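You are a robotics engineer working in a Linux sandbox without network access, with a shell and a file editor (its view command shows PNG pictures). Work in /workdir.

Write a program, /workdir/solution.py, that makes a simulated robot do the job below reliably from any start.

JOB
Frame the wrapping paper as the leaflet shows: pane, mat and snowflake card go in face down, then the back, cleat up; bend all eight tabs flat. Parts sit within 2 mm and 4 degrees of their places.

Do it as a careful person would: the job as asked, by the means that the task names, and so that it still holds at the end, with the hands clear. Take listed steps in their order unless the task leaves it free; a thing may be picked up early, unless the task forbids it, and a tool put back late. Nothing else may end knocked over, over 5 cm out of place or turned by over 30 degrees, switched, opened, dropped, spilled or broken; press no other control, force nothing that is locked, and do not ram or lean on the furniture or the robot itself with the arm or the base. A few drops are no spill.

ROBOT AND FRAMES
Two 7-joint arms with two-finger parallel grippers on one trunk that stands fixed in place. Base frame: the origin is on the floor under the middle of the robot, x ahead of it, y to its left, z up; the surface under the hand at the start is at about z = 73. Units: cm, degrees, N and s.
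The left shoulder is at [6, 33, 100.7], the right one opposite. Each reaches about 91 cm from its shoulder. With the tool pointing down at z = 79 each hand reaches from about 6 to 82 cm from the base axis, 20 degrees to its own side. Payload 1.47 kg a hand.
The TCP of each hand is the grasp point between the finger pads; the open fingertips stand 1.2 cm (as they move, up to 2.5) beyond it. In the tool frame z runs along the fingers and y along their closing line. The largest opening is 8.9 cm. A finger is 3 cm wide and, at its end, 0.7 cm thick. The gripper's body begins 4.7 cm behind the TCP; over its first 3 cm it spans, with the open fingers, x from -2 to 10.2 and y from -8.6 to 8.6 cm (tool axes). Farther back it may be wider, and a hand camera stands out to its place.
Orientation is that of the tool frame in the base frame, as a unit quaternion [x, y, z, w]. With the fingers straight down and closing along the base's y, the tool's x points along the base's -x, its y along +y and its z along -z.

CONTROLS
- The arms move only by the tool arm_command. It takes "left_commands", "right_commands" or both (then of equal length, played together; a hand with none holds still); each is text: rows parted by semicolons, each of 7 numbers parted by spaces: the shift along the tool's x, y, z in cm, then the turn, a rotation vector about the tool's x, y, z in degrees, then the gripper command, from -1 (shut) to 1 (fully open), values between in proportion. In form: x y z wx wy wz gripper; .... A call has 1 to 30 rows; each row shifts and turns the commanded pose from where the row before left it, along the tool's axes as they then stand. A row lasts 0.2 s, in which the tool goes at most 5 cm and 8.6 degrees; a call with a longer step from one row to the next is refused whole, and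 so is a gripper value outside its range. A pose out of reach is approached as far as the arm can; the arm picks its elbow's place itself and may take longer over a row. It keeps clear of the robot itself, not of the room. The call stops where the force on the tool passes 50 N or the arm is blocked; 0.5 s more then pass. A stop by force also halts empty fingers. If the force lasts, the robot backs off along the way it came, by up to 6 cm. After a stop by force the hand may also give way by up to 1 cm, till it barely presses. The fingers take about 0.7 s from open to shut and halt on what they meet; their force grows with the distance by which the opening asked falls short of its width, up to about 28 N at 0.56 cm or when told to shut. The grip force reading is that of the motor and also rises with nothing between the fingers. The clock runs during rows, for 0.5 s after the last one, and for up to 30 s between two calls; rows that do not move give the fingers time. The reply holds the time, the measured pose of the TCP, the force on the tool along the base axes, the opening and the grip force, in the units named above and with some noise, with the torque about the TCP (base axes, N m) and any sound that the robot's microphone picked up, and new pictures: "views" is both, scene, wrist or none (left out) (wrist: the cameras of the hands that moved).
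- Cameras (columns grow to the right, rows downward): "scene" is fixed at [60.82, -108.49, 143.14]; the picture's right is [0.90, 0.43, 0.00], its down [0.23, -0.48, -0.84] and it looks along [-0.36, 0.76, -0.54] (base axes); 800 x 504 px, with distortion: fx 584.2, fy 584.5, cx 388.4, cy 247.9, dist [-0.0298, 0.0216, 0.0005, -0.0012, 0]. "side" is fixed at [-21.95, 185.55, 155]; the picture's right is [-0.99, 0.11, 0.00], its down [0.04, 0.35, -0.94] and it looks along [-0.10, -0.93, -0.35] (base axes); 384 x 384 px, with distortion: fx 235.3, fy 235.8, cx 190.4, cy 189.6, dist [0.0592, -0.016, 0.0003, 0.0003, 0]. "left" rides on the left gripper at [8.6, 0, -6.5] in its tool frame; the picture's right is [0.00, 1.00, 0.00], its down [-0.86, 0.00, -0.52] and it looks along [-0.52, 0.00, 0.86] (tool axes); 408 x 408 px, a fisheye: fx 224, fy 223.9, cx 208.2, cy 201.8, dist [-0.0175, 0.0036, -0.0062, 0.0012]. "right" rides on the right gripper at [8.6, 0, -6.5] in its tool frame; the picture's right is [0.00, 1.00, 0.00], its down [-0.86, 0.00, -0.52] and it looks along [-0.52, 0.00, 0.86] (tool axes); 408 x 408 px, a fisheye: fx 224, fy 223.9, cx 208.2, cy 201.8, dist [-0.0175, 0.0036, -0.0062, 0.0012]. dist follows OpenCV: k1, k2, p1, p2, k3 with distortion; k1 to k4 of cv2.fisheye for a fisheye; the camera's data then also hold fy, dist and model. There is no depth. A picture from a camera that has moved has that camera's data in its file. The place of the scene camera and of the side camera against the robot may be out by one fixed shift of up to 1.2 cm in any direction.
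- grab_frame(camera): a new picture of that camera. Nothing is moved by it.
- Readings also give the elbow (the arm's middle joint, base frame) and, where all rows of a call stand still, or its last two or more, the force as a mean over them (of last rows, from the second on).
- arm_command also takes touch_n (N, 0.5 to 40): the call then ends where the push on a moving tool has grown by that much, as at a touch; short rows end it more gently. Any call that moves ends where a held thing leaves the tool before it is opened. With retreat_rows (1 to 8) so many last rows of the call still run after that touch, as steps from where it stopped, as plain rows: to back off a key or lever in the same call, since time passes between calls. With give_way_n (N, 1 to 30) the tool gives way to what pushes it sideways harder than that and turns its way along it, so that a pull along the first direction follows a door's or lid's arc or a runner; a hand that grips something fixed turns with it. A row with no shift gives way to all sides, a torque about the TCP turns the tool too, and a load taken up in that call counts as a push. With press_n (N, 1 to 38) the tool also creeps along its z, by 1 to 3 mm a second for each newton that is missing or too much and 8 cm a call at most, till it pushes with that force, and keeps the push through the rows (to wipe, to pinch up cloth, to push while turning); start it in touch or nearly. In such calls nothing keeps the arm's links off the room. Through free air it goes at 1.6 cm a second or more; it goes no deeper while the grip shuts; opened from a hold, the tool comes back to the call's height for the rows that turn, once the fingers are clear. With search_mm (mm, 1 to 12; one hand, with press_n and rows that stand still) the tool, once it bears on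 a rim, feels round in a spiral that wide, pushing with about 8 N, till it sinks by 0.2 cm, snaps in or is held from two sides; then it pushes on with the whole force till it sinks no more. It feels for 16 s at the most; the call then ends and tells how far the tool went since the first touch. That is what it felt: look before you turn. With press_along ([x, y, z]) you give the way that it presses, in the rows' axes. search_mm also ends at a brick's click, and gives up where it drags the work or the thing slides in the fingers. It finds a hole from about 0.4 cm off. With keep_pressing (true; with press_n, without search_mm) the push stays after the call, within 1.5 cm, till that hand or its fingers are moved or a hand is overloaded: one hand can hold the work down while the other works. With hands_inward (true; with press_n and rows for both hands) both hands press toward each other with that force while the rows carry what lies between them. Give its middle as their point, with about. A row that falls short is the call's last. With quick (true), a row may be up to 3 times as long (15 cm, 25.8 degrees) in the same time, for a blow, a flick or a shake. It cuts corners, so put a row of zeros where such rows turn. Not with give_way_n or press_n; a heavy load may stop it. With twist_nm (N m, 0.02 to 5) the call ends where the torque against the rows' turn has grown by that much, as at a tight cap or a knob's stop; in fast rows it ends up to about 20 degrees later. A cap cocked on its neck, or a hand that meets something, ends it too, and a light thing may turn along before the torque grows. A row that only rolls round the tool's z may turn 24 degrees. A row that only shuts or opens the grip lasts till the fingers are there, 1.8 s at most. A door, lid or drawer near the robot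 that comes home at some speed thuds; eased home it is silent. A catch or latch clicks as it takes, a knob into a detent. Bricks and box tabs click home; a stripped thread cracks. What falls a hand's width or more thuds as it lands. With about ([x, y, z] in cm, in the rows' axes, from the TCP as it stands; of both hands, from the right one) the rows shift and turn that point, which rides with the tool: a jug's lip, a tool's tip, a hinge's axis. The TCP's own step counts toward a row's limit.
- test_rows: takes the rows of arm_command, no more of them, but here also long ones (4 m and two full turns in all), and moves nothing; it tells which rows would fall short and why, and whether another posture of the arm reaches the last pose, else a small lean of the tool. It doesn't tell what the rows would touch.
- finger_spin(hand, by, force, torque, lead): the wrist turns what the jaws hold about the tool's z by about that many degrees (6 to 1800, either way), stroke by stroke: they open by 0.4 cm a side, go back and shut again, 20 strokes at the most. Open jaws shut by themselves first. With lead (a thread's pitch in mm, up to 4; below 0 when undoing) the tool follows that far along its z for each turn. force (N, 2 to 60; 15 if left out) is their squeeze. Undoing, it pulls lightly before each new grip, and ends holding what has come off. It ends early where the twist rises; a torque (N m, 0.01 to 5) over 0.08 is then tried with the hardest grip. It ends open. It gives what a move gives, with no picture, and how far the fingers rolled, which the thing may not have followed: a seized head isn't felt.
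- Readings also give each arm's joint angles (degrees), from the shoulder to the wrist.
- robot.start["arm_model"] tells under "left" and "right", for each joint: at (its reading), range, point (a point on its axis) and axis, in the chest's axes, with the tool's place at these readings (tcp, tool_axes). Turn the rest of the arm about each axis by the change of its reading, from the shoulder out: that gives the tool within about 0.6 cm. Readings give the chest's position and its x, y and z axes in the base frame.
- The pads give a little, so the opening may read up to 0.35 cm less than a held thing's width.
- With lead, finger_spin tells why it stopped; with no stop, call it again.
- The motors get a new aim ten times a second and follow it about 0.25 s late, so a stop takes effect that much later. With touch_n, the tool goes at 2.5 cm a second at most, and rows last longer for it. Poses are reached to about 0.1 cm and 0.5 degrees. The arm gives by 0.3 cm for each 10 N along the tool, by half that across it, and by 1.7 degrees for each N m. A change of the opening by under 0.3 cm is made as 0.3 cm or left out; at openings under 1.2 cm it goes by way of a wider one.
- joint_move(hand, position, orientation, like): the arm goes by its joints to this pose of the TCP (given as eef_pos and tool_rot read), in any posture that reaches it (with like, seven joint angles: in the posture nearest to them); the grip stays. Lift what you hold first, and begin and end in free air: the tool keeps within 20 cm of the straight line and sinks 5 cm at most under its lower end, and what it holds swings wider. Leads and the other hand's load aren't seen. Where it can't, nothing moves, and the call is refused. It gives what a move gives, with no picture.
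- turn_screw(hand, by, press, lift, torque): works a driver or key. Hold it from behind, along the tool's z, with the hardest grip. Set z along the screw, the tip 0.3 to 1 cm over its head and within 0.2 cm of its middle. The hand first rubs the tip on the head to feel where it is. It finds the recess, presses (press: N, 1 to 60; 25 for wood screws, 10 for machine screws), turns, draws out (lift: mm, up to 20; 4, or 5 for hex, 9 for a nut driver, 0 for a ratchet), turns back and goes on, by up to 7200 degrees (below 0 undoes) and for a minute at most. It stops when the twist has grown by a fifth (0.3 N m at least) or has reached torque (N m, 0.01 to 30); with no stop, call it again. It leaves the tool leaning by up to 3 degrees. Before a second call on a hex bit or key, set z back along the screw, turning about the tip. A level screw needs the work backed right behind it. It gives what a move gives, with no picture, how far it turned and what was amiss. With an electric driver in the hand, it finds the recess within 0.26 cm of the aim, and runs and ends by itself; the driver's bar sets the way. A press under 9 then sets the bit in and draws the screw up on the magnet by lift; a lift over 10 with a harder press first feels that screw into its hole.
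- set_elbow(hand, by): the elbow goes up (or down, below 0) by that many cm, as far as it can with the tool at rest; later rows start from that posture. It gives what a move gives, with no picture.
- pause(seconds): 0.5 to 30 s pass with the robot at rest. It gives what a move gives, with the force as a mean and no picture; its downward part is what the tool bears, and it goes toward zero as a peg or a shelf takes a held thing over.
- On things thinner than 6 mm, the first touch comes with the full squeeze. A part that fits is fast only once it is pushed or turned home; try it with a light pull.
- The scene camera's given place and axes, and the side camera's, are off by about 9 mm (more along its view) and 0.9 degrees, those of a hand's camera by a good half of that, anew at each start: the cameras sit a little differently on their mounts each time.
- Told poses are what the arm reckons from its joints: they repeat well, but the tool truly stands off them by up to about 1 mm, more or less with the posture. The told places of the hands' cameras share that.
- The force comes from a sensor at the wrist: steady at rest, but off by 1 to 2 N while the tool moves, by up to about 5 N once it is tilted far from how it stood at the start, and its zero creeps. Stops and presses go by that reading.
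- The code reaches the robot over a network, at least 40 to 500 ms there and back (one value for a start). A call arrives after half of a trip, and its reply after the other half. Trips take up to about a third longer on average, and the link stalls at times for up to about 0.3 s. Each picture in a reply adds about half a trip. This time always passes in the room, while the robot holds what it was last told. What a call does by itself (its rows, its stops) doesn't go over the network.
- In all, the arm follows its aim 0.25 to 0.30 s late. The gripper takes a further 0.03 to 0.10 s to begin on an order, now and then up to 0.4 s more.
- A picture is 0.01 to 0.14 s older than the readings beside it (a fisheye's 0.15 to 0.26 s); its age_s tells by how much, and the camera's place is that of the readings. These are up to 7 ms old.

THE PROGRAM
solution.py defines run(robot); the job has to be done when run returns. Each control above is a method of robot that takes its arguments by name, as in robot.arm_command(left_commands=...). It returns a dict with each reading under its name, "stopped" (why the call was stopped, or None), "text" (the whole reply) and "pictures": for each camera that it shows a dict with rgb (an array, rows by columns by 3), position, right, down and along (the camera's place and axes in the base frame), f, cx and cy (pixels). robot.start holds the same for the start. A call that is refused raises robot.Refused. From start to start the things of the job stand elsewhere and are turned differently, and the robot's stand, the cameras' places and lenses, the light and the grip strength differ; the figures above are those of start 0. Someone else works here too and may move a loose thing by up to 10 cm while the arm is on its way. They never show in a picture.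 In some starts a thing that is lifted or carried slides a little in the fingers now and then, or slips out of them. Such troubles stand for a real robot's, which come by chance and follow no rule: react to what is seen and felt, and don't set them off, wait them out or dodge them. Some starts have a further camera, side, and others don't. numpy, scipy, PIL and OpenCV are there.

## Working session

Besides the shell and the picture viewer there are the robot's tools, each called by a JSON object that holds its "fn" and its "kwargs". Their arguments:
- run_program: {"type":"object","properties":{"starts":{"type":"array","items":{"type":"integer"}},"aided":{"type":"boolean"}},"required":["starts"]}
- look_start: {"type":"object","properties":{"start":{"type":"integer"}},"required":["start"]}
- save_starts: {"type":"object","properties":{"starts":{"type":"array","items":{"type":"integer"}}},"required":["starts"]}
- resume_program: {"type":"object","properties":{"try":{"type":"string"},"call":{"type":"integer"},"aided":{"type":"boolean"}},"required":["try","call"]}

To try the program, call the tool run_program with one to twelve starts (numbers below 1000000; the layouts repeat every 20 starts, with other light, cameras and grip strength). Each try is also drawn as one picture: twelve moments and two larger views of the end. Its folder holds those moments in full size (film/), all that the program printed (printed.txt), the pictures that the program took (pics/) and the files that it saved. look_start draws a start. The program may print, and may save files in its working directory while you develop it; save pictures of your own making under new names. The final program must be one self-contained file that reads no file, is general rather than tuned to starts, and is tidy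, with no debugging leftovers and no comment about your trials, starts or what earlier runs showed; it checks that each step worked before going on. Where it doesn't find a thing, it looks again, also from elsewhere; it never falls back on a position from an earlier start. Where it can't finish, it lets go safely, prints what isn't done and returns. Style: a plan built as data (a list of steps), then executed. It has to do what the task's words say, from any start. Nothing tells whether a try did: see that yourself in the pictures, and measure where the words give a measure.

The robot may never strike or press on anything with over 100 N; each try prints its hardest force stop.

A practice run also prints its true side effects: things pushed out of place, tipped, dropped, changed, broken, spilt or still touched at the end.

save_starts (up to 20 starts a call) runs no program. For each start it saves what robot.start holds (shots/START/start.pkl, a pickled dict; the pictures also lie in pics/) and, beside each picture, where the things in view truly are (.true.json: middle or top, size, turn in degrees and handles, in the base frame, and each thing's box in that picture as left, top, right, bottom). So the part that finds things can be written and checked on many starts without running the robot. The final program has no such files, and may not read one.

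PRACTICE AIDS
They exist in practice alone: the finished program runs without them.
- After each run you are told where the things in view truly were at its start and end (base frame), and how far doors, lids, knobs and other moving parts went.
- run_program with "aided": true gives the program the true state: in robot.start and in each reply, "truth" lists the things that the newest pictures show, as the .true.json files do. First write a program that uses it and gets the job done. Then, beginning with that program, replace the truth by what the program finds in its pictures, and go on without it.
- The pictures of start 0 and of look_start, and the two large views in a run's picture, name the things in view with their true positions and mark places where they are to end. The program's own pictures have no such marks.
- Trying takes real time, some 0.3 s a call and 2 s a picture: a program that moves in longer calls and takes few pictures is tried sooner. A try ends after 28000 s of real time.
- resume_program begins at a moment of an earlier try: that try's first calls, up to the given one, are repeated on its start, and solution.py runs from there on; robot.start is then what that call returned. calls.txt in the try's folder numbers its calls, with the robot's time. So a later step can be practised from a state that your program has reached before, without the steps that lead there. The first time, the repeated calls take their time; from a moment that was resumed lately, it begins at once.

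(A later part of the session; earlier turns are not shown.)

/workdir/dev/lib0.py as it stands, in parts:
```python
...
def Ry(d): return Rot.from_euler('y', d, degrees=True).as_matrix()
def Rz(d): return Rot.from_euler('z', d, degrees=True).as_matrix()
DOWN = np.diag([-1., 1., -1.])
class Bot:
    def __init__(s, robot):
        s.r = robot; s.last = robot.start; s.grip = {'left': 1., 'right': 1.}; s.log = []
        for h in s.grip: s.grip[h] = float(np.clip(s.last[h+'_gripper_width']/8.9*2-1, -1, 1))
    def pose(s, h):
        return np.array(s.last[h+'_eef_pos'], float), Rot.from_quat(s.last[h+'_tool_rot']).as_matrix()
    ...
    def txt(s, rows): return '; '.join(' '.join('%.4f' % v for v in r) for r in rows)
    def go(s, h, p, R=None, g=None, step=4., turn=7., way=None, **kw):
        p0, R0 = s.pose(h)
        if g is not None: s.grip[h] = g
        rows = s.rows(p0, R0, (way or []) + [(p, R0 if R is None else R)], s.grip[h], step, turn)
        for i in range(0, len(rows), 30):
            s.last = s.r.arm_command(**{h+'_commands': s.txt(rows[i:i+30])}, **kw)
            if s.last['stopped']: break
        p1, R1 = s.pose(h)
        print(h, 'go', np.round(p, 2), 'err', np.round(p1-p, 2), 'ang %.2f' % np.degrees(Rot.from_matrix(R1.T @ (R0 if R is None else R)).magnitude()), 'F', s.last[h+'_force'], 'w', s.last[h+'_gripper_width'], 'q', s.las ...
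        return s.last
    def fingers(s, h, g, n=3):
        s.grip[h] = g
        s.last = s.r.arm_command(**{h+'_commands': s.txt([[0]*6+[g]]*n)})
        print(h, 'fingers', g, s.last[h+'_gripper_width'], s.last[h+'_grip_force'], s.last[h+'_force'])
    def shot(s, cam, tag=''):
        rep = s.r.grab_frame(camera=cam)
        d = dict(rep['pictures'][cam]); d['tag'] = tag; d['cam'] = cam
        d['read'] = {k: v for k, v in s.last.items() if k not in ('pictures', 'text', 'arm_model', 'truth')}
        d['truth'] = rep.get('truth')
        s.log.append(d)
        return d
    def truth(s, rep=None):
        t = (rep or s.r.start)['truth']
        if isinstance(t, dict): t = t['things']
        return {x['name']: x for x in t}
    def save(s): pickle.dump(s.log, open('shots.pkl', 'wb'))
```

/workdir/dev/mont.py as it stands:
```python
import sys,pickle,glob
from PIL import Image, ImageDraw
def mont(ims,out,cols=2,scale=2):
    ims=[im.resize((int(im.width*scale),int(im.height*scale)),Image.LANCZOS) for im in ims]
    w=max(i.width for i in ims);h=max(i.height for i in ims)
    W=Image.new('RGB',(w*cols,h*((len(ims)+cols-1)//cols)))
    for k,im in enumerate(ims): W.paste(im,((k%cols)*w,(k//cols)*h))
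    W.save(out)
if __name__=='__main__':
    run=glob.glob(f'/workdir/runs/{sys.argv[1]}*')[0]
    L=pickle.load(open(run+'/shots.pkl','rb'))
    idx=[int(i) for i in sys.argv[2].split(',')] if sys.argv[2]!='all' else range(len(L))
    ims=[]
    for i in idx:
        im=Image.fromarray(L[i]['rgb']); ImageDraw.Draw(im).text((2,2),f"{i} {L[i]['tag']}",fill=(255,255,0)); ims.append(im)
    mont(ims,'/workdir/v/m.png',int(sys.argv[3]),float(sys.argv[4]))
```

View /workdir/v/m.png

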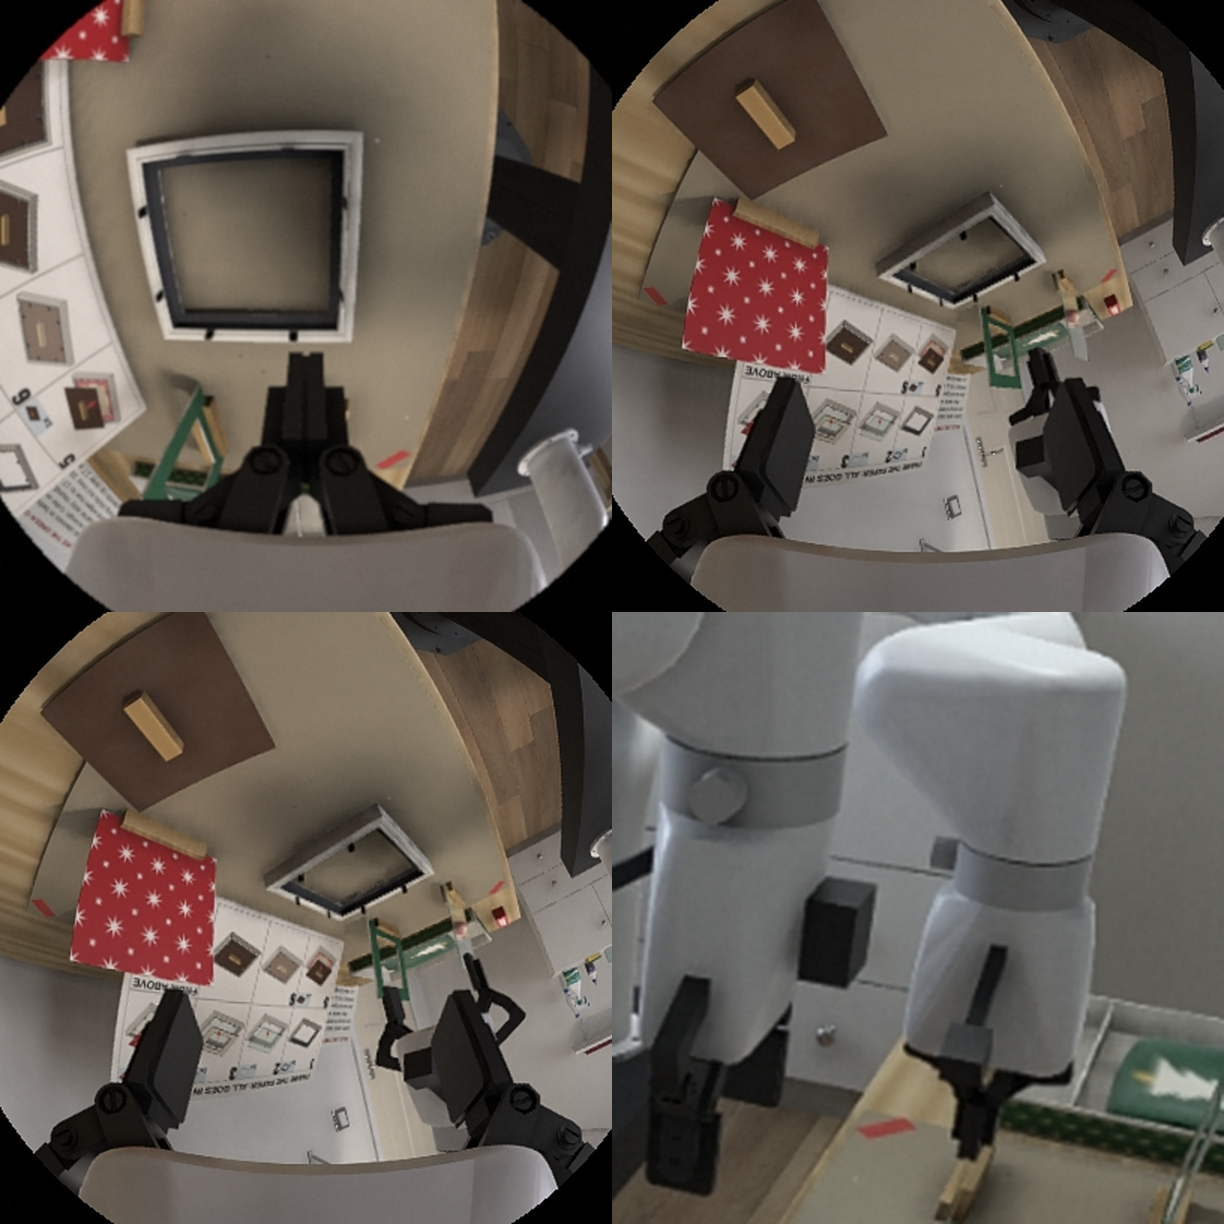

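```bash
cd /workdir/dev; cat > fit0.py <<'E'
import numpy as np, pickle, cv2
from scipy.spatial.transform import Rotation as Rot
from scipy.optimize import least_squares
from scipy.ndimage import map_coordinates, gaussian_filter1d
L=pickle.load(open('../runs/003_start0/shots.pkl','rb'))[:8]
def proj(p,P,c):
    R=np.array([p['right'],p['down'],p['along']]).T
    pos=p['position']+R@c[:3]; R=R@Rot.from_rotvec(np.radians(c[3:6])).as_matrix()
    q=(P-pos)@R; r=np.hypot(q[...,0],q[...,1]); th=np.arctan2(r,q[...,2]); k=p['dist']
    d=th*(1+k[0]*th**2+k[1]*th**4+k[2]*th**6+k[3]*th**8)/np.maximum(r,1e-9)
    return np.stack([p['f']*d*q[...,0]+p['cx'],p['fy']*d*q[...,1]+p['cy']],-1)
t=np.array([v for v in np.arange(-6.5,6.6,.25) if abs(abs(v)-3.6)>1.2])
def sq(x,h,z):
    P=[];N=[]
    for k in range(4):
        a=np.radians(x[2]+90*k); n=np.array([np.cos(a),np.sin(a),0]); e=np.array([-n[1],n[0],0])
        P.append(np.array([x[0],x[1],z])+h*n+t[:,None]*e); N.append(np.tile(n,(len(t),1)))
    return np.vstack(P),np.vstack(N)
def meas(p,P,N,c,sign,rng):
    u=proj(p,P,c); T=np.cross(N,[0,0,1]); d=proj(p,P+.01*T,c)-u; n=np.stack([-d[:,1],d[:,0]],1); n/=np.linalg.norm(n,axis=1)[:,None]
    n*=np.sign(((proj(p,P+.01*N,c)-u)*n).sum(1))[:,None]
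    s=np.arange(-rng-3,rng+3.01,.25); g=(p['rgb'].astype(float).mean(2)/255)**GAM
    U=u[:,None]+s[None,:,None]*n[:,None]
    pr=map_coordinates(g,[U[...,1],U[...,0]],order=3,mode='nearest'); dg=sign*gaussian_filter1d(pr,3,axis=1,order=1)
    dg[:,:12]=0;dg[:,-12:]=0
    i=dg.argmax(1).clip(1,len(s)-2); r=np.arange(len(i)); a,b,cc=dg[r,i-1],dg[r,i],dg[r,i+1]
    off=s[i]+.25*.5*(a-cc)/(a-2*b+cc-1e-12)
    ok=(u>6).all(1)&(u<402).all(1)&(b>.003)&(np.abs(off)<rng-.5)&(u[:,1]<240)
    return u+off[:,None]*n,n,ok
for GAM in (1,2.2):
  x=np.array([52.4,-3,0,76.15,7.35,0,0,0,0,0,0.])
  for rng in (8,5,3,3):
    M=[meas(p,*sq(x,x[4],x[3]),x[5:],1,rng) for p in L]
    def res(x): 
        P,N=sq(x,x[4],x[3]); return np.concatenate([((proj(p,P,x[5:])-u)*n).sum(1)[ok] for p,(u,n,ok) in zip(L,M)]+[x[5:8]*.3,x[8:]*.3])
    r=least_squares(res,x,loss='soft_l1',f_scale=.3); x=r.x
  print(GAM,np.round(x,3),np.median(np.abs(r.fun)),len(r.fun))
  P,N=sq(x,x[4],x[3])
  for p,(u,n,ok) in zip(L,M):
    e=((proj(p,P,x[5:])-u)*n).sum(1); print([round(float(np.median(e[k*len(t):(k+1)*len(t)][ok[k*len(t):(k+1)*len(t)]])),2) if ok[k*len(t):(k+1)*len(t)].sum()>3 else None for k in range(4)])
# profile
for i in (5,6):
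  p=L[i]
  for name,n in (('left',np.array([0,1.,0])),('right',np.array([0,-1.,0])),('far',np.array([1.,0,0]))):
    s=np.arange(5,9.5,.1); P=np.array([x[0],x[1],x[3]])+s[:,None]*n; u=proj(p,P,x[5:]); 
    print(i,name,np.round(p['position']-[x[0],x[1],x[3]],1),map_coordinates(p['rgb'].astype(float).mean(2),[u[:,1],u[:,0]],order=1).astype(int).tolist())
E
python3 fit0.py
```

```text
1 [ 5.2146e+01 -2.7650e+00  9.5000e-02  7.9527e+01  7.2790e+00  5.0200e-01
  1.9030e+00 -3.3340e+00  2.3900e-01  3.8000e-02 -1.9000e-01] 0.1878407231906864 755
[0.27, -0.58, None, 1.28]
[-0.21, 0.64, None, -0.16]
[0.16, 0.2, None, 0.14]
[-0.18, -0.14, None, -0.06]
[None, 0.48, -0.27, -0.01]
[None, -0.25, 0.8, -0.18]
[None, -0.1, -0.19, -0.06]
[-0.05, 0.15, -0.08, 0.12]
2.2 [ 5.2156e+01 -2.7870e+00  1.0700e-01  7.9251e+01  7.3190e+00  4.6100e-01
  1.7590e+00 -3.0890e+00  3.2700e-01  7.5000e-02 -1.8100e-01] 0.15286756288445175 755
[0.23, -0.57, None, 1.12]
[-0.19, 0.48, None, -0.17]
[0.15, 0.05, None, 0.15]
[-0.17, -0.04, None, -0.09]
[None, 0.47, -0.36, 0.01]
[None, -0.13, 0.88, -0.09]
[None, -0.1, -0.14, -0.01]
[-0.14, 0.06, -0.13, 0.02]
5 left [-3.4 -0.4  8.2] [59, 59, 56, 49, 41, 30, 23, 22, 29, 37, 36, 35, 34, 31, 29, 27, 21, 12, 12, 13, 13, 16, 30, 93, 140, 146, 139, 124, 128, 144, 153, 160, 164, 165, 158, 132, 110, 108, 108, 110, 112, 114, 116, 117, 117]
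5 right [-3.4 -0.4  8.2] [63, 61, 58, 52, 46, 40, 36, 36, 56, 61, 41, 37, 36, 35, 33, 33, 32, 28, 26, 29, 30, 30, 33, 93, 143, 149, 138, 132, 138, 147, 151, 150, 149, 146, 134, 109, 90, 89, 92, 93, 94, 97, 99, 101, 103]
5 far [-3.4 -0.4  8.2] [57, 56, 53, 50, 47, 43, 39, 37, 39, 54, 68, 59, 39, 27, 25, 23, 24, 23, 28, 35, 40, 43, 44, 45, 45, 44, 43, 51, 79, 115, 136, 137, 133, 135, 138, 138, 136, 131, 129, 123, 111, 96, 87, 84, 85]
6 left [-3.5 -5.2  8.3] [17, 16, 24, 42, 53, 56, 57, 56, 54, 49, 42, 35, 24, 16, 15, 15, 16, 18, 20, 21, 19, 26, 58, 114, 163, 180, 174, 162, 162, 174, 187, 196, 200, 198, 183, 156, 129, 118, 119, 119, 120, 121, 121, 121, 122]
6 right [-3.5 -5.2  8.3] [85, 84, 83, 83, 83, 80, 80, 79, 73, 69, 65, 62, 58, 60, 51, 44, 42, 39, 38, 38, 37, 32, 32, 89, 138, 136, 110, 110, 131, 135, 135, 136, 134, 130, 120, 86, 50, 54, 57, 58, 59, 61, 63, 64, 66]
6 far [-3.5 -5.2  8.3] [71, 68, 64, 61, 55, 51, 47, 49, 58, 72, 66, 47, 35, 33, 34, 33, 33, 33, 37, 41, 43, 44, 44, 43, 44, 44, 45, 71, 118, 149, 154, 152, 155, 158, 157, 154, 151, 147, 143, 135, 122, 110, 105, 104, 105]
```

```bash
cd /workdir/dev; python3 - <<'E'
src=open('fit0.py').read().split('for GAM in')[0]
exec(src)
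import __main__
for GAM in (1,2.2):
  for i in (4,5,6,7):
   p=L[i]; c=np.zeros(6); x=np.array([52.4,-3,0.])
   P,N=sq(x,7.3,76.15)
   for rng in (10,5,3,3):
    u,n,ok=meas(p,P,N,c,1,rng); 
    ok=(u>6).all(1)&(u<402).all(1)
    r=least_squares(lambda c:np.r_[((proj(p,P,c)-u)*n).sum(1)[ok],c*.1],c,loss='soft_l1',f_scale=.3); c=r.x
   e=((proj(p,P,c)-u)*n).sum(1).reshape(4,-1)
   print(GAM,i,np.round(c,2),np.round(np.median(np.abs(e)),3), np.round(p['position'],2),p['age_s'])
   if GAM==1 and i==5: print(np.round(e[:,::3],2))
print({k:v for k,v in L[4].items() if k not in('rgb','truth','read')}); print(L[4]['read'])
E
```

```text
1 4 [ 0.23 -0.12 -0.72  0.    0.21 -0.07] 0.073 [48.81 -3.05 92.54] 0.175
1 5 [ 0.25 -0.16 -0.65  0.13  0.02 -0.11] 0.086 [48.79 -3.17 87.5 ] 0.191
[[-0.06  0.03  0.01  0.08  0.06  0.08  0.11  0.2   0.19 -0.05  0.06]
 [ 0.04 -0.13 -0.05 -0.12 -0.2   0.03 -0.04 -0.03  0.    0.05  0.01]
 [ 0.06 -0.05 -0.1   0.05  0.05 -0.07 -0.09  0.16  0.26  0.17  0.17]
 [ 0.16  0.24  0.05 -0.1  -0.07 -0.1  -0.16 -0.03 -0.18 -0.25 -0.19]]
1 6 [ 0.24 -0.12 -0.62  0.16  0.1  -0.06] 0.081 [48.64 -8.   87.56] 0.176
1 7 [ 0.23 -0.11 -0.66 -0.    0.07  0.08] 0.058 [ 47.34 -11.73  98.57] 0.193
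2.2 4 [ 0.23 -0.17 -0.63 -0.06  0.17 -0.08] 0.106 [48.81 -3.05 92.54] 0.175
2.2 5 [ 0.26 -0.19 -0.59  0.11 -0.01 -0.13] 0.111 [48.79 -3.17 87.5 ] 0.191
2.2 6 [ 0.29 -0.12 -0.57  0.2  -0.04 -0.15] 0.112 [48.64 -8.   87.56] 0.176
2.2 7 [ 0.18 -0.13 -0.47  0.08  0.08  0.09] 0.065 [ 47.34 -11.73  98.57] 0.193
{'position': array([48.81, -3.05, 92.54]), 'right': array([ 0.0029,  1.    , -0.0023]), 'down': array([ 0.8571, -0.0012,  0.5151]), 'along': array([ 0.5151, -0.0035, -0.8571]), 'f': 224.0, 'cx': 208.2, 'cy': 201.8, 'fy': 223.9, 'dist': array([-0.0175,  0.0036, -0.0062,  0.0012]), 'model': 'fisheye', 'age_s': 0.175, 'tag': '', 'cam': 'left'}
{'stopped': None, 'time': 12.4, 'left_eef_pos': [57.49, -3.01, 86.05], 'left_tool_rot': [0.001, 1.0, -0.001, 0.0], 'left_force': [0.3, 0.4, 0.0], 'left_ft_torque': [-0.06, 0.05, 0.0], 'left_gripper_width': 8.89, 'left_grip_force': 0.1, 'left_joint angles': [38.3, 36.6, -4.5, 83.5, 3.2, 60.0, -147.0], 'left_elbow': [23.29, 19.91, 121.11], 'right_eef_pos': [39.97, -35.0, 104.99], 'right_tool_rot': [-0.001, 1.0, -0.002, 0.001], 'right_force': [0.0, 0.0, 0.2], 'right_ft_torque': [0.01, 0.0, 0.0], 'right_gripper_width': 8.89, 'right_grip_force': 0.0, 'right_joint angles': [67.2, -48.8, -47.5, 126.5, -33.9, 91.0, -149.3], 'right_elbow': [1.9, -52.7, 122.69], "left joints allow a turn about the tool's z of": [30.0, -350.0], 'chest position': [-0.0, -0.01, 100.7], 'chest axes': [[1.0, 0.0, 0.0], [0.0, 1.0, -0.0001], [0.0, 0.0001, 1.0]]}
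```

```bash
cd /workdir/dev; cat > e2.py <<'E'
def tool(side, pitch):
    """pitch: slope of the fingers below horizontal, pointing +x"""
    return Ry(-(90-pitch)) @ Rz(90 if side == 'left' else -90) @ DOWN
def show(b, *names):
    T = b.truth(b.r.grab_frame(camera='scene'))
    for n, t in T.items():
        if any(k in n for k in names): print('   T', n, t['centre'], t.get('yaw'), t.get('tilt'), t.get('foot_top_z'), t.get('now'))
def run(robot):
    b = Bot(robot)
    T = b.truth()
    f = np.array(T['white picture frame']['centre'])
    b.go('right', [40, -35, 105], DOWN)
    h = 'left'
    c = np.array(T['clear pane']['centre'])
    R = tool(h, 97.3); u = R[:, 2]
    top = c - 7.2*u
    b.go(h, top - 8*u, R, g=-0.2)
    for i in range(3):
        b.last = robot.arm_command(left_commands='0 0 0 0 0 0 -0.2'); print(b.last['left_eef_pos'], b.last['left_tool_rot'])
    for i in range(3): b.go(h, top - 8*u, R)
    b.go(h, top - .5*u, R, step=2)
    b.go(h, top - .5*u, R, step=2)
    b.shot('left')
    b.fingers(h, -1)
    show(b, 'pane')
    b.go(h, top - 6*u, R, step=2)
    show(b, 'pane')
    def held(x, z, pitch, y=0):
        R = tool(h, pitch); return np.array([f[0]+x, f[1]+y, z]) - 14.9*R[:, 2], R
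    b.go(h, *held(0, 82, 80))
    b.go(h, *held(6.5, 79, 30))
    b.shot('left'); b.shot('scene')
    show(b, 'pane')
    b.go(h, *held(6.5, 77.5, 25), step=1); b.go(h, *held(6.5, 77.5, 25))
    b.go(h, *held(6.7, 75.4, 22), step=.5)
    b.go(h, *held(7.1, 75.2, 20), step=.5)
    show(b, 'pane', 'picture frame')
    b.shot('left'); b.shot('scene')
    b.fingers(h, -0.3)
    show(b, 'pane', 'picture frame')
    b.shot('left'); b.shot('scene')
    p, R = b.pose(h)
    down = R[:, 1] * -np.sign(R[2, 1])
    N = p + .4*R[:, 2] + 1.55*down
    way = []
    for a in (7, 14, 21, 28, 35):
        way.append((N + Ry(a) @ (p-N), Ry(a) @ R))
    b.go(h, *way[-1], way=way[:-1])
    show(b, 'pane', 'picture frame')
    b.shot('left'); b.shot('scene')
    p, R = b.pose(h)
    b.go(h, p + [-1, 0, 0.1], step=.3); show(b, 'pane')
    b.go(h, p + [-2.5, 0, 0.3], step=.3); show(b, 'pane', 'picture frame')
    b.go(h, p + [-4, 0, 8])
    b.shot('scene')
    b.save()
E
cat lib0.py e2.py > ../solution.py
```

```text
(no output)
```

{"fn": "run_program", "kwargs": {"starts": [0], "aided": true}}

```text
start 0: the program ran to its end; ended at 38 s after 41 calls; force stops 0; side effects: none; picture: runs/004_start0/film.png
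truly, at the start (base frame, cm): clear pane middle [45.3, 20.0, 81.5], turned -90.0 degrees; green window mat middle [60.3, 20.0, 81.5], turned -90.0 degrees; snowflake paper card middle [62.3, -26.0, 81.5], turned -90.0 degrees; cleated frame back middle [50.6, -33.7, 74.7], turned 68.0 degrees; lower left white frame tab middle [48.8, 4.4, 76.7], turned to 95.0 degrees (shut 0.0, open 100.0); upper left white frame tab middle [56.0, 4.4, 76.7], turned to 95.0 degrees (shut 0.0, open 100.0); white picture frame middle [52.4, -3.0, 75.0], turned -90.0 degrees; upper right white frame tab middle [56.0, -10.4, 76.7], turned to 95.0 degrees (shut 0.0, open 100.0); picture project board middle [60.4, -3.0, 75.1], turned -90.0 degrees; picture leaflet middle [77.5, -3.0, 87.2], turned -90.0 degrees; peppermint box middle [38.0, 48.0, 74.4], turned -180.0 degrees; shirt gift box middle [60.2, 46.5, 74.7], turned -90.0 degrees
truly, at the end (base frame, cm): clear pane middle [52.5, -3.0, 75.0], turned -90.0 degrees; green window mat middle [60.3, 20.0, 81.5], turned -90.0 degrees; snowflake paper card middle [62.3, -26.0, 81.5], turned -90.0 degrees; cleated frame back middle [50.6, -33.7, 74.7], turned 68.0 degrees; near right white frame tab middle [45.0, -6.6, 76.7], turned to 95.0 degrees (shut 0.0, open 100.0); lower right white frame tab middle [48.9, -10.4, 76.7], turned to 95.0 degrees (shut 0.0, open 100.0); lower left white frame tab middle [48.9, 4.4, 76.7], turned to 95.0 degrees (shut 0.0, open 100.0); white picture frame middle [52.5, -3.0, 75.0], turned -90.0 degrees; upper right white frame tab middle [56.1, -10.4, 76.7], turned to 95.0 degrees (shut 0.0, open 100.0); upper left white frame tab middle [56.1, 4.4, 76.7], turned to 95.0 degrees (shut 0.0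, open 100.0); far right white frame tab middle [59.9, -6.6, 76.7], turned to 95.0 degrees (shut 0.0, open 100.0); far left white frame tab middle [59.9, 0.6, 76.7], turned to 95.0 degrees (shut 0.0, open 100.0); picture project board middle [60.4, -3.0, 75.1], turned -90.0 degrees; picture leaflet middle [77.5, -3.0, 87.2], turned -90.0 degrees
truly, parts that move: lower left white frame tab turns from 0 (shut) to 100 (open) degrees: 95 at the start, 95 to 95 on the way, 95 at the end; upper left white frame tab turns from 0 (shut) to 100 (open) degrees: 95 at the start, 95 to 95 on the way, 95 at the end; upper right white frame tab turns from 0 (shut) to 100 (open) degrees: 95 at the start, 95 to 95 on the way, 95 at the end; near left white frame tab turns from 0 (shut) to 100 (open) degrees: 95 at the start, 95 to 95 on the way, 95 at the end; far left white frame tab turns from 0 (shut) to 100 (open) degrees: 95 at the start, 95 to 95 on the way, 95 at the end; near right white frame tab turns from 0 (shut) to 100 (open) degrees: 95 at the start, 95 to 95 on the way, 95 at the end; far right white frame tab turns from 0 (shut) to 100 (open) degrees: 95 at the start, 95 to 95 on the way, 95 at the end; lower right white frame tab turns from 0 (shut) to 100 (open) degrees: 95 at the start, 95 to 95 on the way, 95 at the end
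.7, 3.2, 58.6, -74.9] 
left go [46.28 20.   89.14] err [-0.02  0.02  0.02] ang 0.33 F [-0.1, 0.0, 0.2] w 3.57 q [29.8, 1.8, -13.1, 126.7, 3.1, 58.6, -75.3] 
left fingers -1 0.23 24.7 [0.2, 0.0, 0.1]
   T clear pane [45.3, 20.0, 81.5] -90.0 97 [74.4, 88.7] None
left go [46.98 20.   94.59] err [ 0.04 -0.01  0.07] ang 0.44 F [0.0, 0.3, -0.7] w 0.23 q [29.4, -0.6, -12.7, 119.8, 1.9, 68.1, -74.2] 
   T clear pane [46.0, 20.0, 87.1] -90.0 98 [79.9, 94.3] None
left go [49.81 -3.   96.67] err [0.21 0.02 0.05] ang 0.57 F [0.3, 0.7, -0.6] w 0.23 q [42.1, 13.3, -0.6, 102.5, -7.9, 56.9, -44.1] 
left go [46.   -3.   86.45] err [-0.03  0.   -0.05] ang 0.26 F [0.4, 0.1, -0.5] w 0.23 q [65.4, 14.4, -10.5, 131.7, -99.1, 44.1, 50.6] 
   T clear pane [52.5, -3.0, 82.5] -90.0 30 [78.7, 86.3] None
left go [45.4 -3.  83.8] err [-0.12 -0.01 -0.03] ang 0.44 F [0.3, -0.1, -0.6] w 0.23 q [67.5, 19.7, -9.3, 132.2, -104.8, 51.0, 61.1] 
left go [45.4 -3.  83.8] err [ 0.04 -0.01  0.  ] ang 0.13 F [0.2, -0.7, -0.5] w 0.23 q [67.3, 19.7, -9.4, 132.0, -104.5, 50.6, 60.2] 
left go [45.28 -3.   80.98] err [-0.01  0.   -0.01] ang 0.35 F [0.2, 0.0, -0.7] w 0.23 q [68.3, 25.5, -8.7, 130.9, -107.2, 54.8, 66.6] 
left go [45.5 -3.  80.3] err [-0.02 -0.07  0.06] ang 0.40 F [0.2, -0.3, -0.4] w 0.23 q [68.8, 27.6, -8.7, 130.5, -109.0, 56.9, 69.1] 
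   T clear pane [52.7, -3.1, 77.7] -90.0 20 [75.0, 80.3] None
   T white picture frame [52.4, -3.0, 75.0] -90.0 0 [73.9, 76.2] None
left fingers -0.3 3.08 0.6 [0.4, -0.3, -0.4]
   T clear pane [52.4, -3.0, 76.9] -90.0 15 [74.9, 78.9] None
   T white picture frame [52.4, -3.0, 75.0] -90.0 0 [73.9, 76.2] None
left go [46.37 -3.03 79.97] err [-0.02 -0.07  0.05] ang 0.37 F [-0.4, -0.1, -0.1] w 3.08 q [51.2, 21.0, -6.3, 125.8, -71.9, 23.0, 21.4] 
   T clear pane [52.7, -3.0, 76.7] -90.0 13 [74.9, 78.4] None
   T white picture frame [52.5, -3.0, 75.0] -90.0 0 [73.9, 76.2] None
left go [45.35 -3.1  80.12] err [ 0.05  0.02 -0.06] ang 0.15 F [0.1, 0.2, -0.4] w 3.08 q [51.9, 20.0, -6.0, 127.1, -72.3, 23.6, 22.6] 
   T clear pane [52.5, -3.0, 75.0] -90.0 0 [74.9, 75.2] None
left go [43.85 -3.1  80.32] err [ 0.04  0.06 -0.04] ang 0.15 F [0.4, 0.0, -0.1] w 3.08 q [52.9, 18.3, -5.4, 129.1, -72.5, 24.6, 24.0] 
   T clear pane [52.5, -3.0, 75.0] -90.0 0 [74.9, 75.2] None
   T white picture frame [52.5, -3.0, 75.0] -90.0 0 [73.9, 76.2] None
left go [42.35 -3.1  88.02] err [-0.1   0.07  0.  ] ang 0.15 F [-0.1, 0.1, -0.2] w 3.08 q [52.1, 5.7, -1.3, 132.6, -57.9, 31.3, 9.2]
```

```bash
cd /workdir; head -12 runs/004_start0/printed.txt | cut -c1-200; cat runs/004_start0/calls.txt | head -12 | cut -c1-200; python3 - <<'E'
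import pickle,sys
sys.path.insert(0,'dev')
from mont import mont
from PIL import Image
L=pickle.load(open('runs/004_start0/shots.pkl','rb'))
ims=[Image.fromarray(L[i]['rgb']) for i in (1,3,7)]
ims+=[Image.fromarray(L[i]['rgb']).crop((430,150,634,354)).resize((408,408),Image.LANCZOS) for i in (4,6,8)]
mont(ims,'v/m.png',3,1)
E
```

```text
right go [ 40 -35 105] err [-0.04 -0.12 -0.01] ang 0.16 F [0.0, 0.3, 0.1] w 8.89 q [67.1, -49.0, -47.6, 126.6, -33.9, 91.0, -149.4] 
left go [47.23 20.   96.58] err [ 0.1   0.   -0.01] ang 0.16 F [0.2, 0.1, -0.2] w 3.57 q [30.3, -1.2, -13.6, 117.3, 1.7, 70.9, -74.0] 
[47.24, 20.03, 96.57] [-0.705, 0.707, 0.045, -0.045]
[47.24, 20.03, 96.57] [-0.705, 0.707, 0.046, -0.044]
[47.24, 20.03, 96.57] [-0.705, 0.707, 0.046, -0.044]
left go [47.23 20.   96.58] err [ 0.01  0.03 -0.01] ang 0.23 F [0.0, 0.2, 0.1] w 3.57 q [30.2, -1.4, -13.7, 117.5, 1.8, 70.9, -74.3] 
left go [47.23 20.   96.58] err [ 0.06 -0.04 -0.01] ang 0.53 F [0.0, 0.3, 0.2] w 3.57 q [30.2, -1.6, -13.7, 117.7, 2.2, 70.5, -74.1] 
left go [47.23 20.   96.58] err [-0.08 -0.07  0.  ] ang 0.35 F [0.0, 0.1, 0.0] w 3.57 q [30.3, -1.4, -13.5, 117.5, 1.7, 71.1, -74.0] 
left go [46.28 20.   89.14] err [-0.01  0.03  0.01] ang 0.48 F [-0.1, 0.0, 0.5] w 3.57 q [29.8, 1.9, -13.1, 126.7, 3.2, 58.6, -74.9] 
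left go [46.28 20.   89.14] err [-0.02  0.02  0.02] ang 0.33 F [-0.1, 0.0, 0.2] w 3.57 q [29.8, 1.8, -13.1, 126.7, 3.1, 58.6, -75.3] 
left fingers -1 0.23 24.7 [0.2, 0.0, 0.1]
   T clear pane [45.3, 20.0, 81.5] -90.0 97 [74.4, 88.7] None
1 1.3 s arm_command
2 4.6 s arm_command
3 5.5 s arm_command
4 6.5 s arm_command
5 7.4 s arm_command
6 8.3 s arm_command
7 9.2 s arm_command
8 10.2 s arm_command
9 11.7 s arm_command
10 12.6 s arm_command
11 12.8 s grab_frame
12 14.6 s arm_command
```

View /workdir/v/m.png

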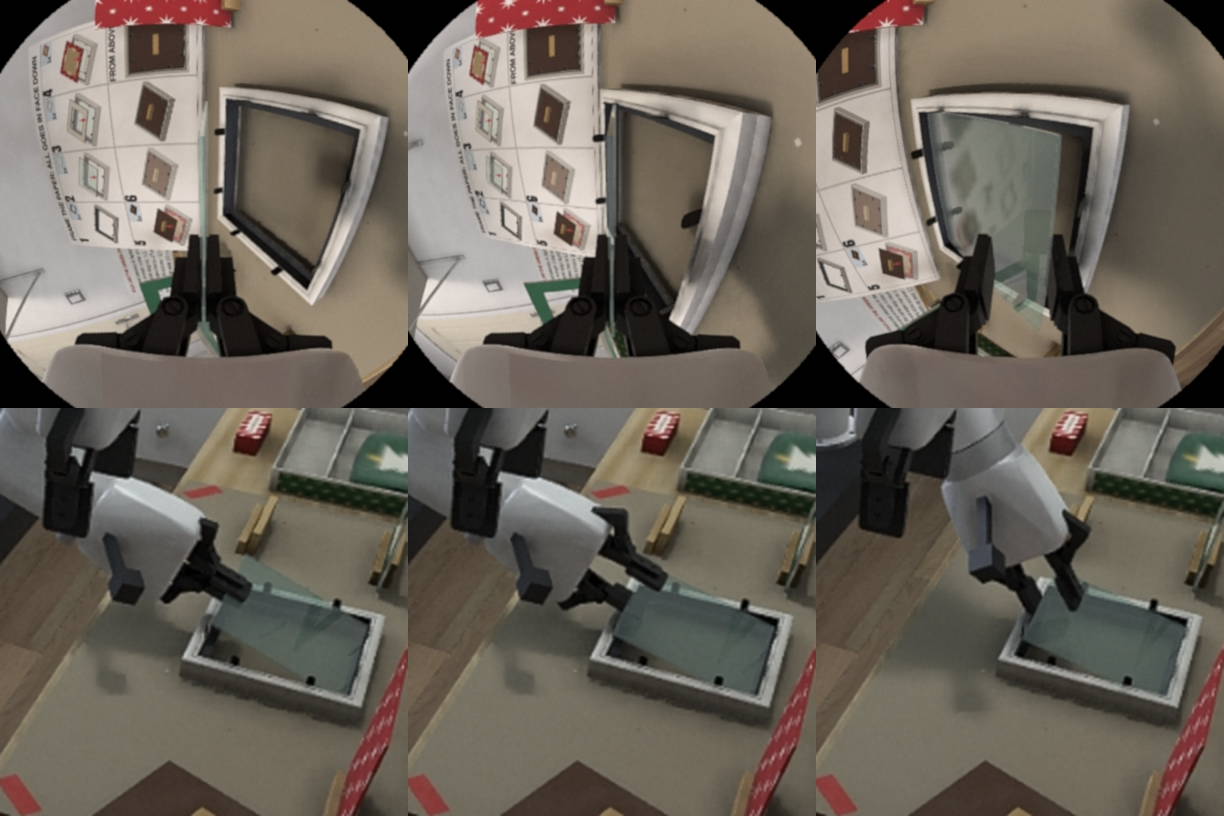

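```bash
cd /workdir/dev; cat > e3.py <<'E'
def tool(side, pitch):
    return Ry(-(90-pitch)) @ Rz(90 if side == 'left' else -90) @ DOWN
def run(robot):
    b = Bot(robot)
    h = 'left'
    C = list(b.pose(h))
    def rep(tag):
        p, R = b.pose(h)
        print('%-10s' % tag, np.round(p-C[0], 2), np.round(np.degrees(Rot.from_matrix(R @ C[1].T).as_rotvec()), 2), b.last['time'])
    def mv(p, R, extra=0, **kw):
        rows = b.rows(C[0], C[1], [(p, R)], 1, **kw) + [[0]*6+[1]]*extra
        b.last = robot.arm_command(left_commands=b.txt(rows)); C[:] = [np.array(p, float), R]; rep('move+%d' % extra)
    def zero(n=1):
        b.last = robot.arm_command(left_commands=b.txt([[0]*6+[1]]*n)); rep('zero%d' % n)
    def pause():
        b.last = robot.pause(seconds=.5); rep('pause')
    b.go('right', [40, -35, 105], DOWN)
    mv([47, 10, 100], tool(h, 90)); pause(); pause(); zero(); zero(); zero(4)
    mv([46, -3, 92], tool(h, 30)); pause(); pause(); zero(); zero(); zero(4)
    for k in range(4):
        mv(C[0]+[0, .1, 0], C[1]); pause(); zero()
    for k in range(4):
        mv(C[0]+[0, 0, -1], C[1], extra=3); pause(); zero()
    for k in range(4):
        mv(C[0]+[0, -.03, 0], C[1], extra=3)
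    for k in range(4):
        mv(C[0], Rz(.2) @ C[1], extra=3)
    for k in range(4):
        mv(C[0]+[0, 3*(-1)**k, 0], C[1], extra=5); zero()
E
cat lib0.py e3.py > ../solution.py
```

```text
(no output)
```

{"fn": "run_program", "kwargs": {"starts": [0]}}

```text
start 0: the program ran to its end; ended at 70 s after 53 calls; force stops 0; side effects: none; picture: runs/005_start0/film.png
truly, at the start (base frame, cm): clear pane middle [45.3, 20.0, 81.5], turned -90.0 degrees; green window mat middle [60.3, 20.0, 81.5], turned -90.0 degrees; snowflake paper card middle [62.3, -26.0, 81.5], turned -90.0 degrees; cleated frame back middle [50.6, -33.7, 74.7], turned 68.0 degrees; lower left white frame tab middle [48.8, 4.4, 76.7], turned to 95.0 degrees (shut 0.0, open 100.0); upper left white frame tab middle [56.0, 4.4, 76.7], turned to 95.0 degrees (shut 0.0, open 100.0); white picture frame middle [52.4, -3.0, 75.0], turned -90.0 degrees; upper right white frame tab middle [56.0, -10.4, 76.7], turned to 95.0 degrees (shut 0.0, open 100.0); picture project board middle [60.4, -3.0, 75.1], turned -90.0 degrees; picture leaflet middle [77.5, -3.0, 87.2], turned -90.0 degrees; peppermint box middle [38.0, 48.0, 74.4], turned -180.0 degrees; shirt gift box middle [60.2, 46.5, 74.7], turned -90.0 degrees
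truly, at the end (base frame, cm): clear pane middle [45.3, 20.0, 81.5], turned -90.0 degrees; green window mat middle [60.3, 20.0, 81.5], turned -90.0 degrees; snowflake paper card middle [62.3, -26.0, 81.5], turned -90.0 degrees; cleated frame back middle [50.6, -33.7, 74.7], turned 68.0 degrees; lower left white frame tab middle [48.8, 4.4, 76.7], turned to 95.0 degrees (shut 0.0, open 100.0); white picture frame middle [52.4, -3.0, 75.0], turned -90.0 degrees; upper left white frame tab middle [56.0, 4.4, 76.7], turned to 95.0 degrees (shut 0.0, open 100.0); upper right white frame tab middle [56.0, -10.4, 76.7], turned to 95.0 degrees (shut 0.0, open 100.0); picture project board middle [60.4, -3.0, 75.1], turned -90.0 degrees; picture leaflet middle [77.5, -3.0, 87.2], turned -90.0 degrees
truly, parts that move: lower left white frame tab turns from 0 (shut) to 100 (open) degrees: 95 at the start, 95 to 95 on the way, 95 at the end; upper left white frame tab turns from 0 (shut) to 100 (open) degrees: 95 at the start, 95 to 95 on the way, 95 at the end; upper right white frame tab turns from 0 (shut) to 100 (open) degrees: 95 at the start, 95 to 95 on the way, 95 at the end
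o4      [ 0.03 -0.02 -0.01] [0.   0.16 0.  ] 10.3
move+0     [-0.02  0.07 -0.02] [0.18 0.09 0.01] 13.6
pause      [-0.02  0.06 -0.02] [0.18 0.09 0.01] 14.8
pause      [-0.02  0.06 -0.01] [0.18 0.09 0.01] 15.9
zero1      [-0.02  0.06 -0.02] [0.18 0.09 0.01] 16.9
zero1      [-0.02  0.06 -0.02] [0.18 0.09 0.01] 17.8
zero4      [-0.02  0.07 -0.02] [0.18 0.09 0.01] 19.3
move+0     [-0.06  0.05 -0.03] [0.18 0.09 0.01] 21.1
pause      [-0.05  0.07 -0.02] [0.18 0.09 0.01] 22.2
zero1      [-0.05  0.07 -0.02] [0.18 0.09 0.01] 23.1
move+0     [ 0.07  0.01 -0.01] [0.14 0.13 0.08] 24.1
pause      [ 0.06  0.   -0.01] [0.18 0.09 0.01] 25.2
zero1      [ 0.06  0.   -0.01] [0.18 0.09 0.01] 26.1
move+0     [ 0.   -0.03 -0.04] [0.18 0.09 0.01] 27.1
pause      [-0.01 -0.04 -0.03] [0.18 0.09 0.01] 28.2
zero1      [-0.01 -0.04 -0.03] [0.18 0.09 0.01] 29.1
move+0     [-0.03 -0.03 -0.02] [0.18 0.09 0.01] 30.1
pause      [-0.03 -0.04 -0.01] [0.18 0.09 0.01] 31.2
zero1      [-0.03 -0.04 -0.01] [0.18 0.09 0.01] 32.2
move+3     [ 0.   -0.   -0.03] [0.18 0.09 0.01] 33.7
pause      [ 0.   -0.01 -0.02] [0.18 0.09 0.01] 34.8
zero1      [ 0.   -0.01 -0.02] [0.18 0.09 0.01] 35.8
move+3     [ 0.    0.01 -0.02] [0.18 0.09 0.01] 37.3
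pause      [ 0.    0.01 -0.02] [0.18 0.09 0.01] 38.5
zero1      [ 0.    0.01 -0.02] [0.18 0.09 0.01] 39.4
move+3     [0.01 0.02 0.05] [0.18 0.09 0.01] 40.9
pause      [0.01 0.02 0.05] [0.18 0.09 0.01] 42.1
zero1      [0.01 0.02 0.05] [0.18 0.09 0.01] 43.0
move+3     [0.01 0.02 0.  ] [0.18 0.09 0.01] 44.5
pause      [0.01 0.02 0.  ] [0.18 0.09 0.01] 45.7
zero1      [0.01 0.02 0.  ] [0.18 0.09 0.01] 46.6
move+3     [0.01 0.05 0.  ] [0.18 0.09 0.01] 48.1
move+3     [0.01 0.08 0.  ] [0.18 0.09 0.01] 49.6
move+3     [-0.03 -0.04  0.04] [0.18 0.09 0.01] 51.2
move+3     [-0.03 -0.01  0.05] [0.18 0.09 0.01] 52.7
move+3     [-0.03 -0.01  0.05] [ 0.18  0.09 -0.19] 54.2
move+3     [-0.03 -0.01  0.05] [ 0.18  0.09 -0.39] 55.7
move+3     [-0.03 -0.02  0.04] [ 0.22  0.09 -0.01] 57.2
move+3     [-0.03 -0.02  0.05] [ 0.22  0.09 -0.21] 58.8
move+5     [ 0.   -0.   -0.06] [ 0.22  0.09 -0.21] 60.7
zero1      [ 0.   -0.   -0.06] [ 0.22  0.09 -0.21] 61.6
move+5     [-0.01  0.04 -0.01] [ 0.22  0.09 -0.21] 63.5
zero1      [-0.01  0.03  0.  ] [ 0.22  0.09 -0.21] 64.5
move+5     [-0.03  0.04 -0.02] [ 0.22  0.09 -0.21] 66.4
zero1      [-0.03  0.05 -0.02] [ 0.22  0.09 -0.21] 67.3
move+5     [-0.01  0.02 -0.06] [ 0.22  0.09 -0.21] 69.2
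zero1      [-0.01  0.02 -0.05] [ 0.22  0.09 -0.21] 70.2
```

```bash
cd /workdir; head -22 runs/005_start0/printed.txt | cut -c1-200
```

```text
right go [ 40 -35 105] err [-0.07 -0.09  0.01] ang 0.16 F [0.0, 0.2, 0.1] w 8.89 q [67.1, -49.1, -47.5, 126.6, -33.9, 91.0, -149.3] 
move+0     [ 0.03 -0.02 -0.02] [0.   0.32 0.16] 4.6
pause      [ 0.03 -0.02 -0.02] [0.   0.16 0.  ] 5.8
pause      [ 0.03 -0.02 -0.01] [0.   0.16 0.  ] 6.9
zero1      [ 0.03 -0.02 -0.01] [0.   0.16 0.  ] 7.8
zero1      [ 0.03 -0.02 -0.01] [0.   0.16 0.  ] 8.8
zero4      [ 0.03 -0.02 -0.01] [0.   0.16 0.  ] 10.3
move+0     [-0.02  0.07 -0.02] [0.18 0.09 0.01] 13.6
pause      [-0.02  0.06 -0.02] [0.18 0.09 0.01] 14.8
pause      [-0.02  0.06 -0.01] [0.18 0.09 0.01] 15.9
zero1      [-0.02  0.06 -0.02] [0.18 0.09 0.01] 16.9
zero1      [-0.02  0.06 -0.02] [0.18 0.09 0.01] 17.8
zero4      [-0.02  0.07 -0.02] [0.18 0.09 0.01] 19.3
move+0     [-0.06  0.05 -0.03] [0.18 0.09 0.01] 21.1
pause      [-0.05  0.07 -0.02] [0.18 0.09 0.01] 22.2
zero1      [-0.05  0.07 -0.02] [0.18 0.09 0.01] 23.1
move+0     [ 0.07  0.01 -0.01] [0.14 0.13 0.08] 24.1
pause      [ 0.06  0.   -0.01] [0.18 0.09 0.01] 25.2
zero1      [ 0.06  0.   -0.01] [0.18 0.09 0.01] 26.1
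move+0     [ 0.   -0.03 -0.04] [0.18 0.09 0.01] 27.1
pause      [-0.01 -0.04 -0.03] [0.18 0.09 0.01] 28.2
zero1      [-0.01 -0.04 -0.03] [0.18 0.09 0.01] 29.1
```

```bash
cd /workdir/dev; python3 - <<'E'
s=open('lib0.py').read()
s=s.replace("s.log = []\n","s.log = []; s.C = {h: s.pose(h) for h in s.grip}; s.quiet = False\n")
s=s.replace("        p0, R0 = s.pose(h)\n        if g is not None","        p0, R0 = s.C[h]\n        if g is not None")
s=s.replace("        p1, R1 = s.pose(h)\n        print(h","        p1, R1 = s.pose(h)\n        s.C[h] = (p1, R1) if s.last['stopped'] or np.linalg.norm(p1-p) > 1 else (np.array(p, float), R0 if R is None else R)\n        if not s.quiet: print(h")
s+='''
def tool(side, pitch):
    """pitch: slope of the fingers below horizontal, pointing +x"""
    return Ry(-(90-pitch)) @ Rz(90 if side == 'left' else -90) @ DOWN
def show(b, *names, cam='scene'):
    T = b.truth(b.r.grab_frame(camera=cam))
    print('   T', '; '.join('%s %s %s' % (n.replace(' white frame', '').replace('white picture ', ''), t['centre'], (t.get('yaw'), t.get('tilt'), t.get('foot_top_z')) if 'now' not in t else t['now']) for n, t in T.items() if any(k in n for k in names)))
    return T
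'''
open('lib0.py','w').write(s)
E
cat > e4.py <<'E'
def sheet(b, h, name, seat, T):
    f = np.array(show(b, 'picture frame')['white picture frame']['centre'])
    c = np.array(T[name]['centre'])
    R = tool(h, 97.3); u = R[:, 2]
    top = c - 7.2*u
    b.go(h, top - 10*u, R, g=-0.2)
    b.go(h, top - .7*u, R, step=2)
    b.fingers(h, -1)
    b.go(h, top - 6*u, R, step=2)
    def held(x, z, pitch, y=0):
        R = tool(h, pitch); return np.array([f[0]+x, f[1]+y, z]) - 15.1*R[:, 2], R
    b.go(h, *held(0, 82, 80))
    b.go(h, *held(6.5, 79, 22))
    b.go(h, *held(6.5, 77.5, 22), step=1)
    b.go(h, *held(6.7, seat+.4, 22), step=.5)
    b.go(h, *held(7.0, seat+.2, 22), step=.5)
    show(b, name, 'picture frame')
    b.fingers(h, -0.3)
    p, R = b.C[h]
    down = R[:, 1] * -np.sign(R[2, 1])
    N = p + .6*R[:, 2] + 1.55*down
    way = []
    for a in (7, 14, 21, 28):
        way.append((N + Ry(a) @ (p-N) + [-.01*a, 0, -.015*a], Ry(a) @ R))
    b.go(h, *way[-1], way=way[:-1])
    show(b, name, 'picture frame')
    p, R = b.C[h]
    b.go(h, p + [-1.5, 0, 0.2], step=.2); show(b, name, 'picture frame')
    b.go(h, p + [-2, 0, 15])
def run(robot):
    b = Bot(robot)
    T = b.truth()
    b.go('right', [40, -35, 105], DOWN)
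    sheet(b, 'left', 'clear pane', 74.9, T)
    sheet(b, 'left', 'green window mat', 75.15, T)
    b.go('left', [40, 30, 105], tool('left', 90))
    sheet(b, 'right', 'snowflake paper card', 75.45, T)
    T = show(b, 'back', 'picture frame')
    c = np.array(T['cleated frame back']['centre']); f = np.array(T['white picture frame']['centre'])
    yaw = (T['cleated frame back']['yaw'] + 180) % 180 - 180
    h = 'right'
    R = Rz(yaw) @ DOWN
    b.go(h, [c[0], c[1], 92], R, g=0)
    b.go(h, [c[0], c[1], 77.0], R, step=2)
    b.fingers(h, -1)
    b.go(h, [c[0], c[1], 82], R, step=2)
    b.shot('right')
    b.go(h, [f[0], f[1], 82], Rz(-90) @ DOWN)
    b.shot('right')
    show(b, 'back', 'picture frame')
    b.go(h, [f[0], f[1], 78], step=.3, touch_n=4)
    show(b, 'back', 'picture frame')
    b.fingers(h, 0)
    b.go(h, [f[0], f[1], 90])
    show(b, 'back', 'picture frame')
    b.shot('right')
    b.save()
E
cat lib0.py e4.py > ../solution.py
```

```text
(no output)
```

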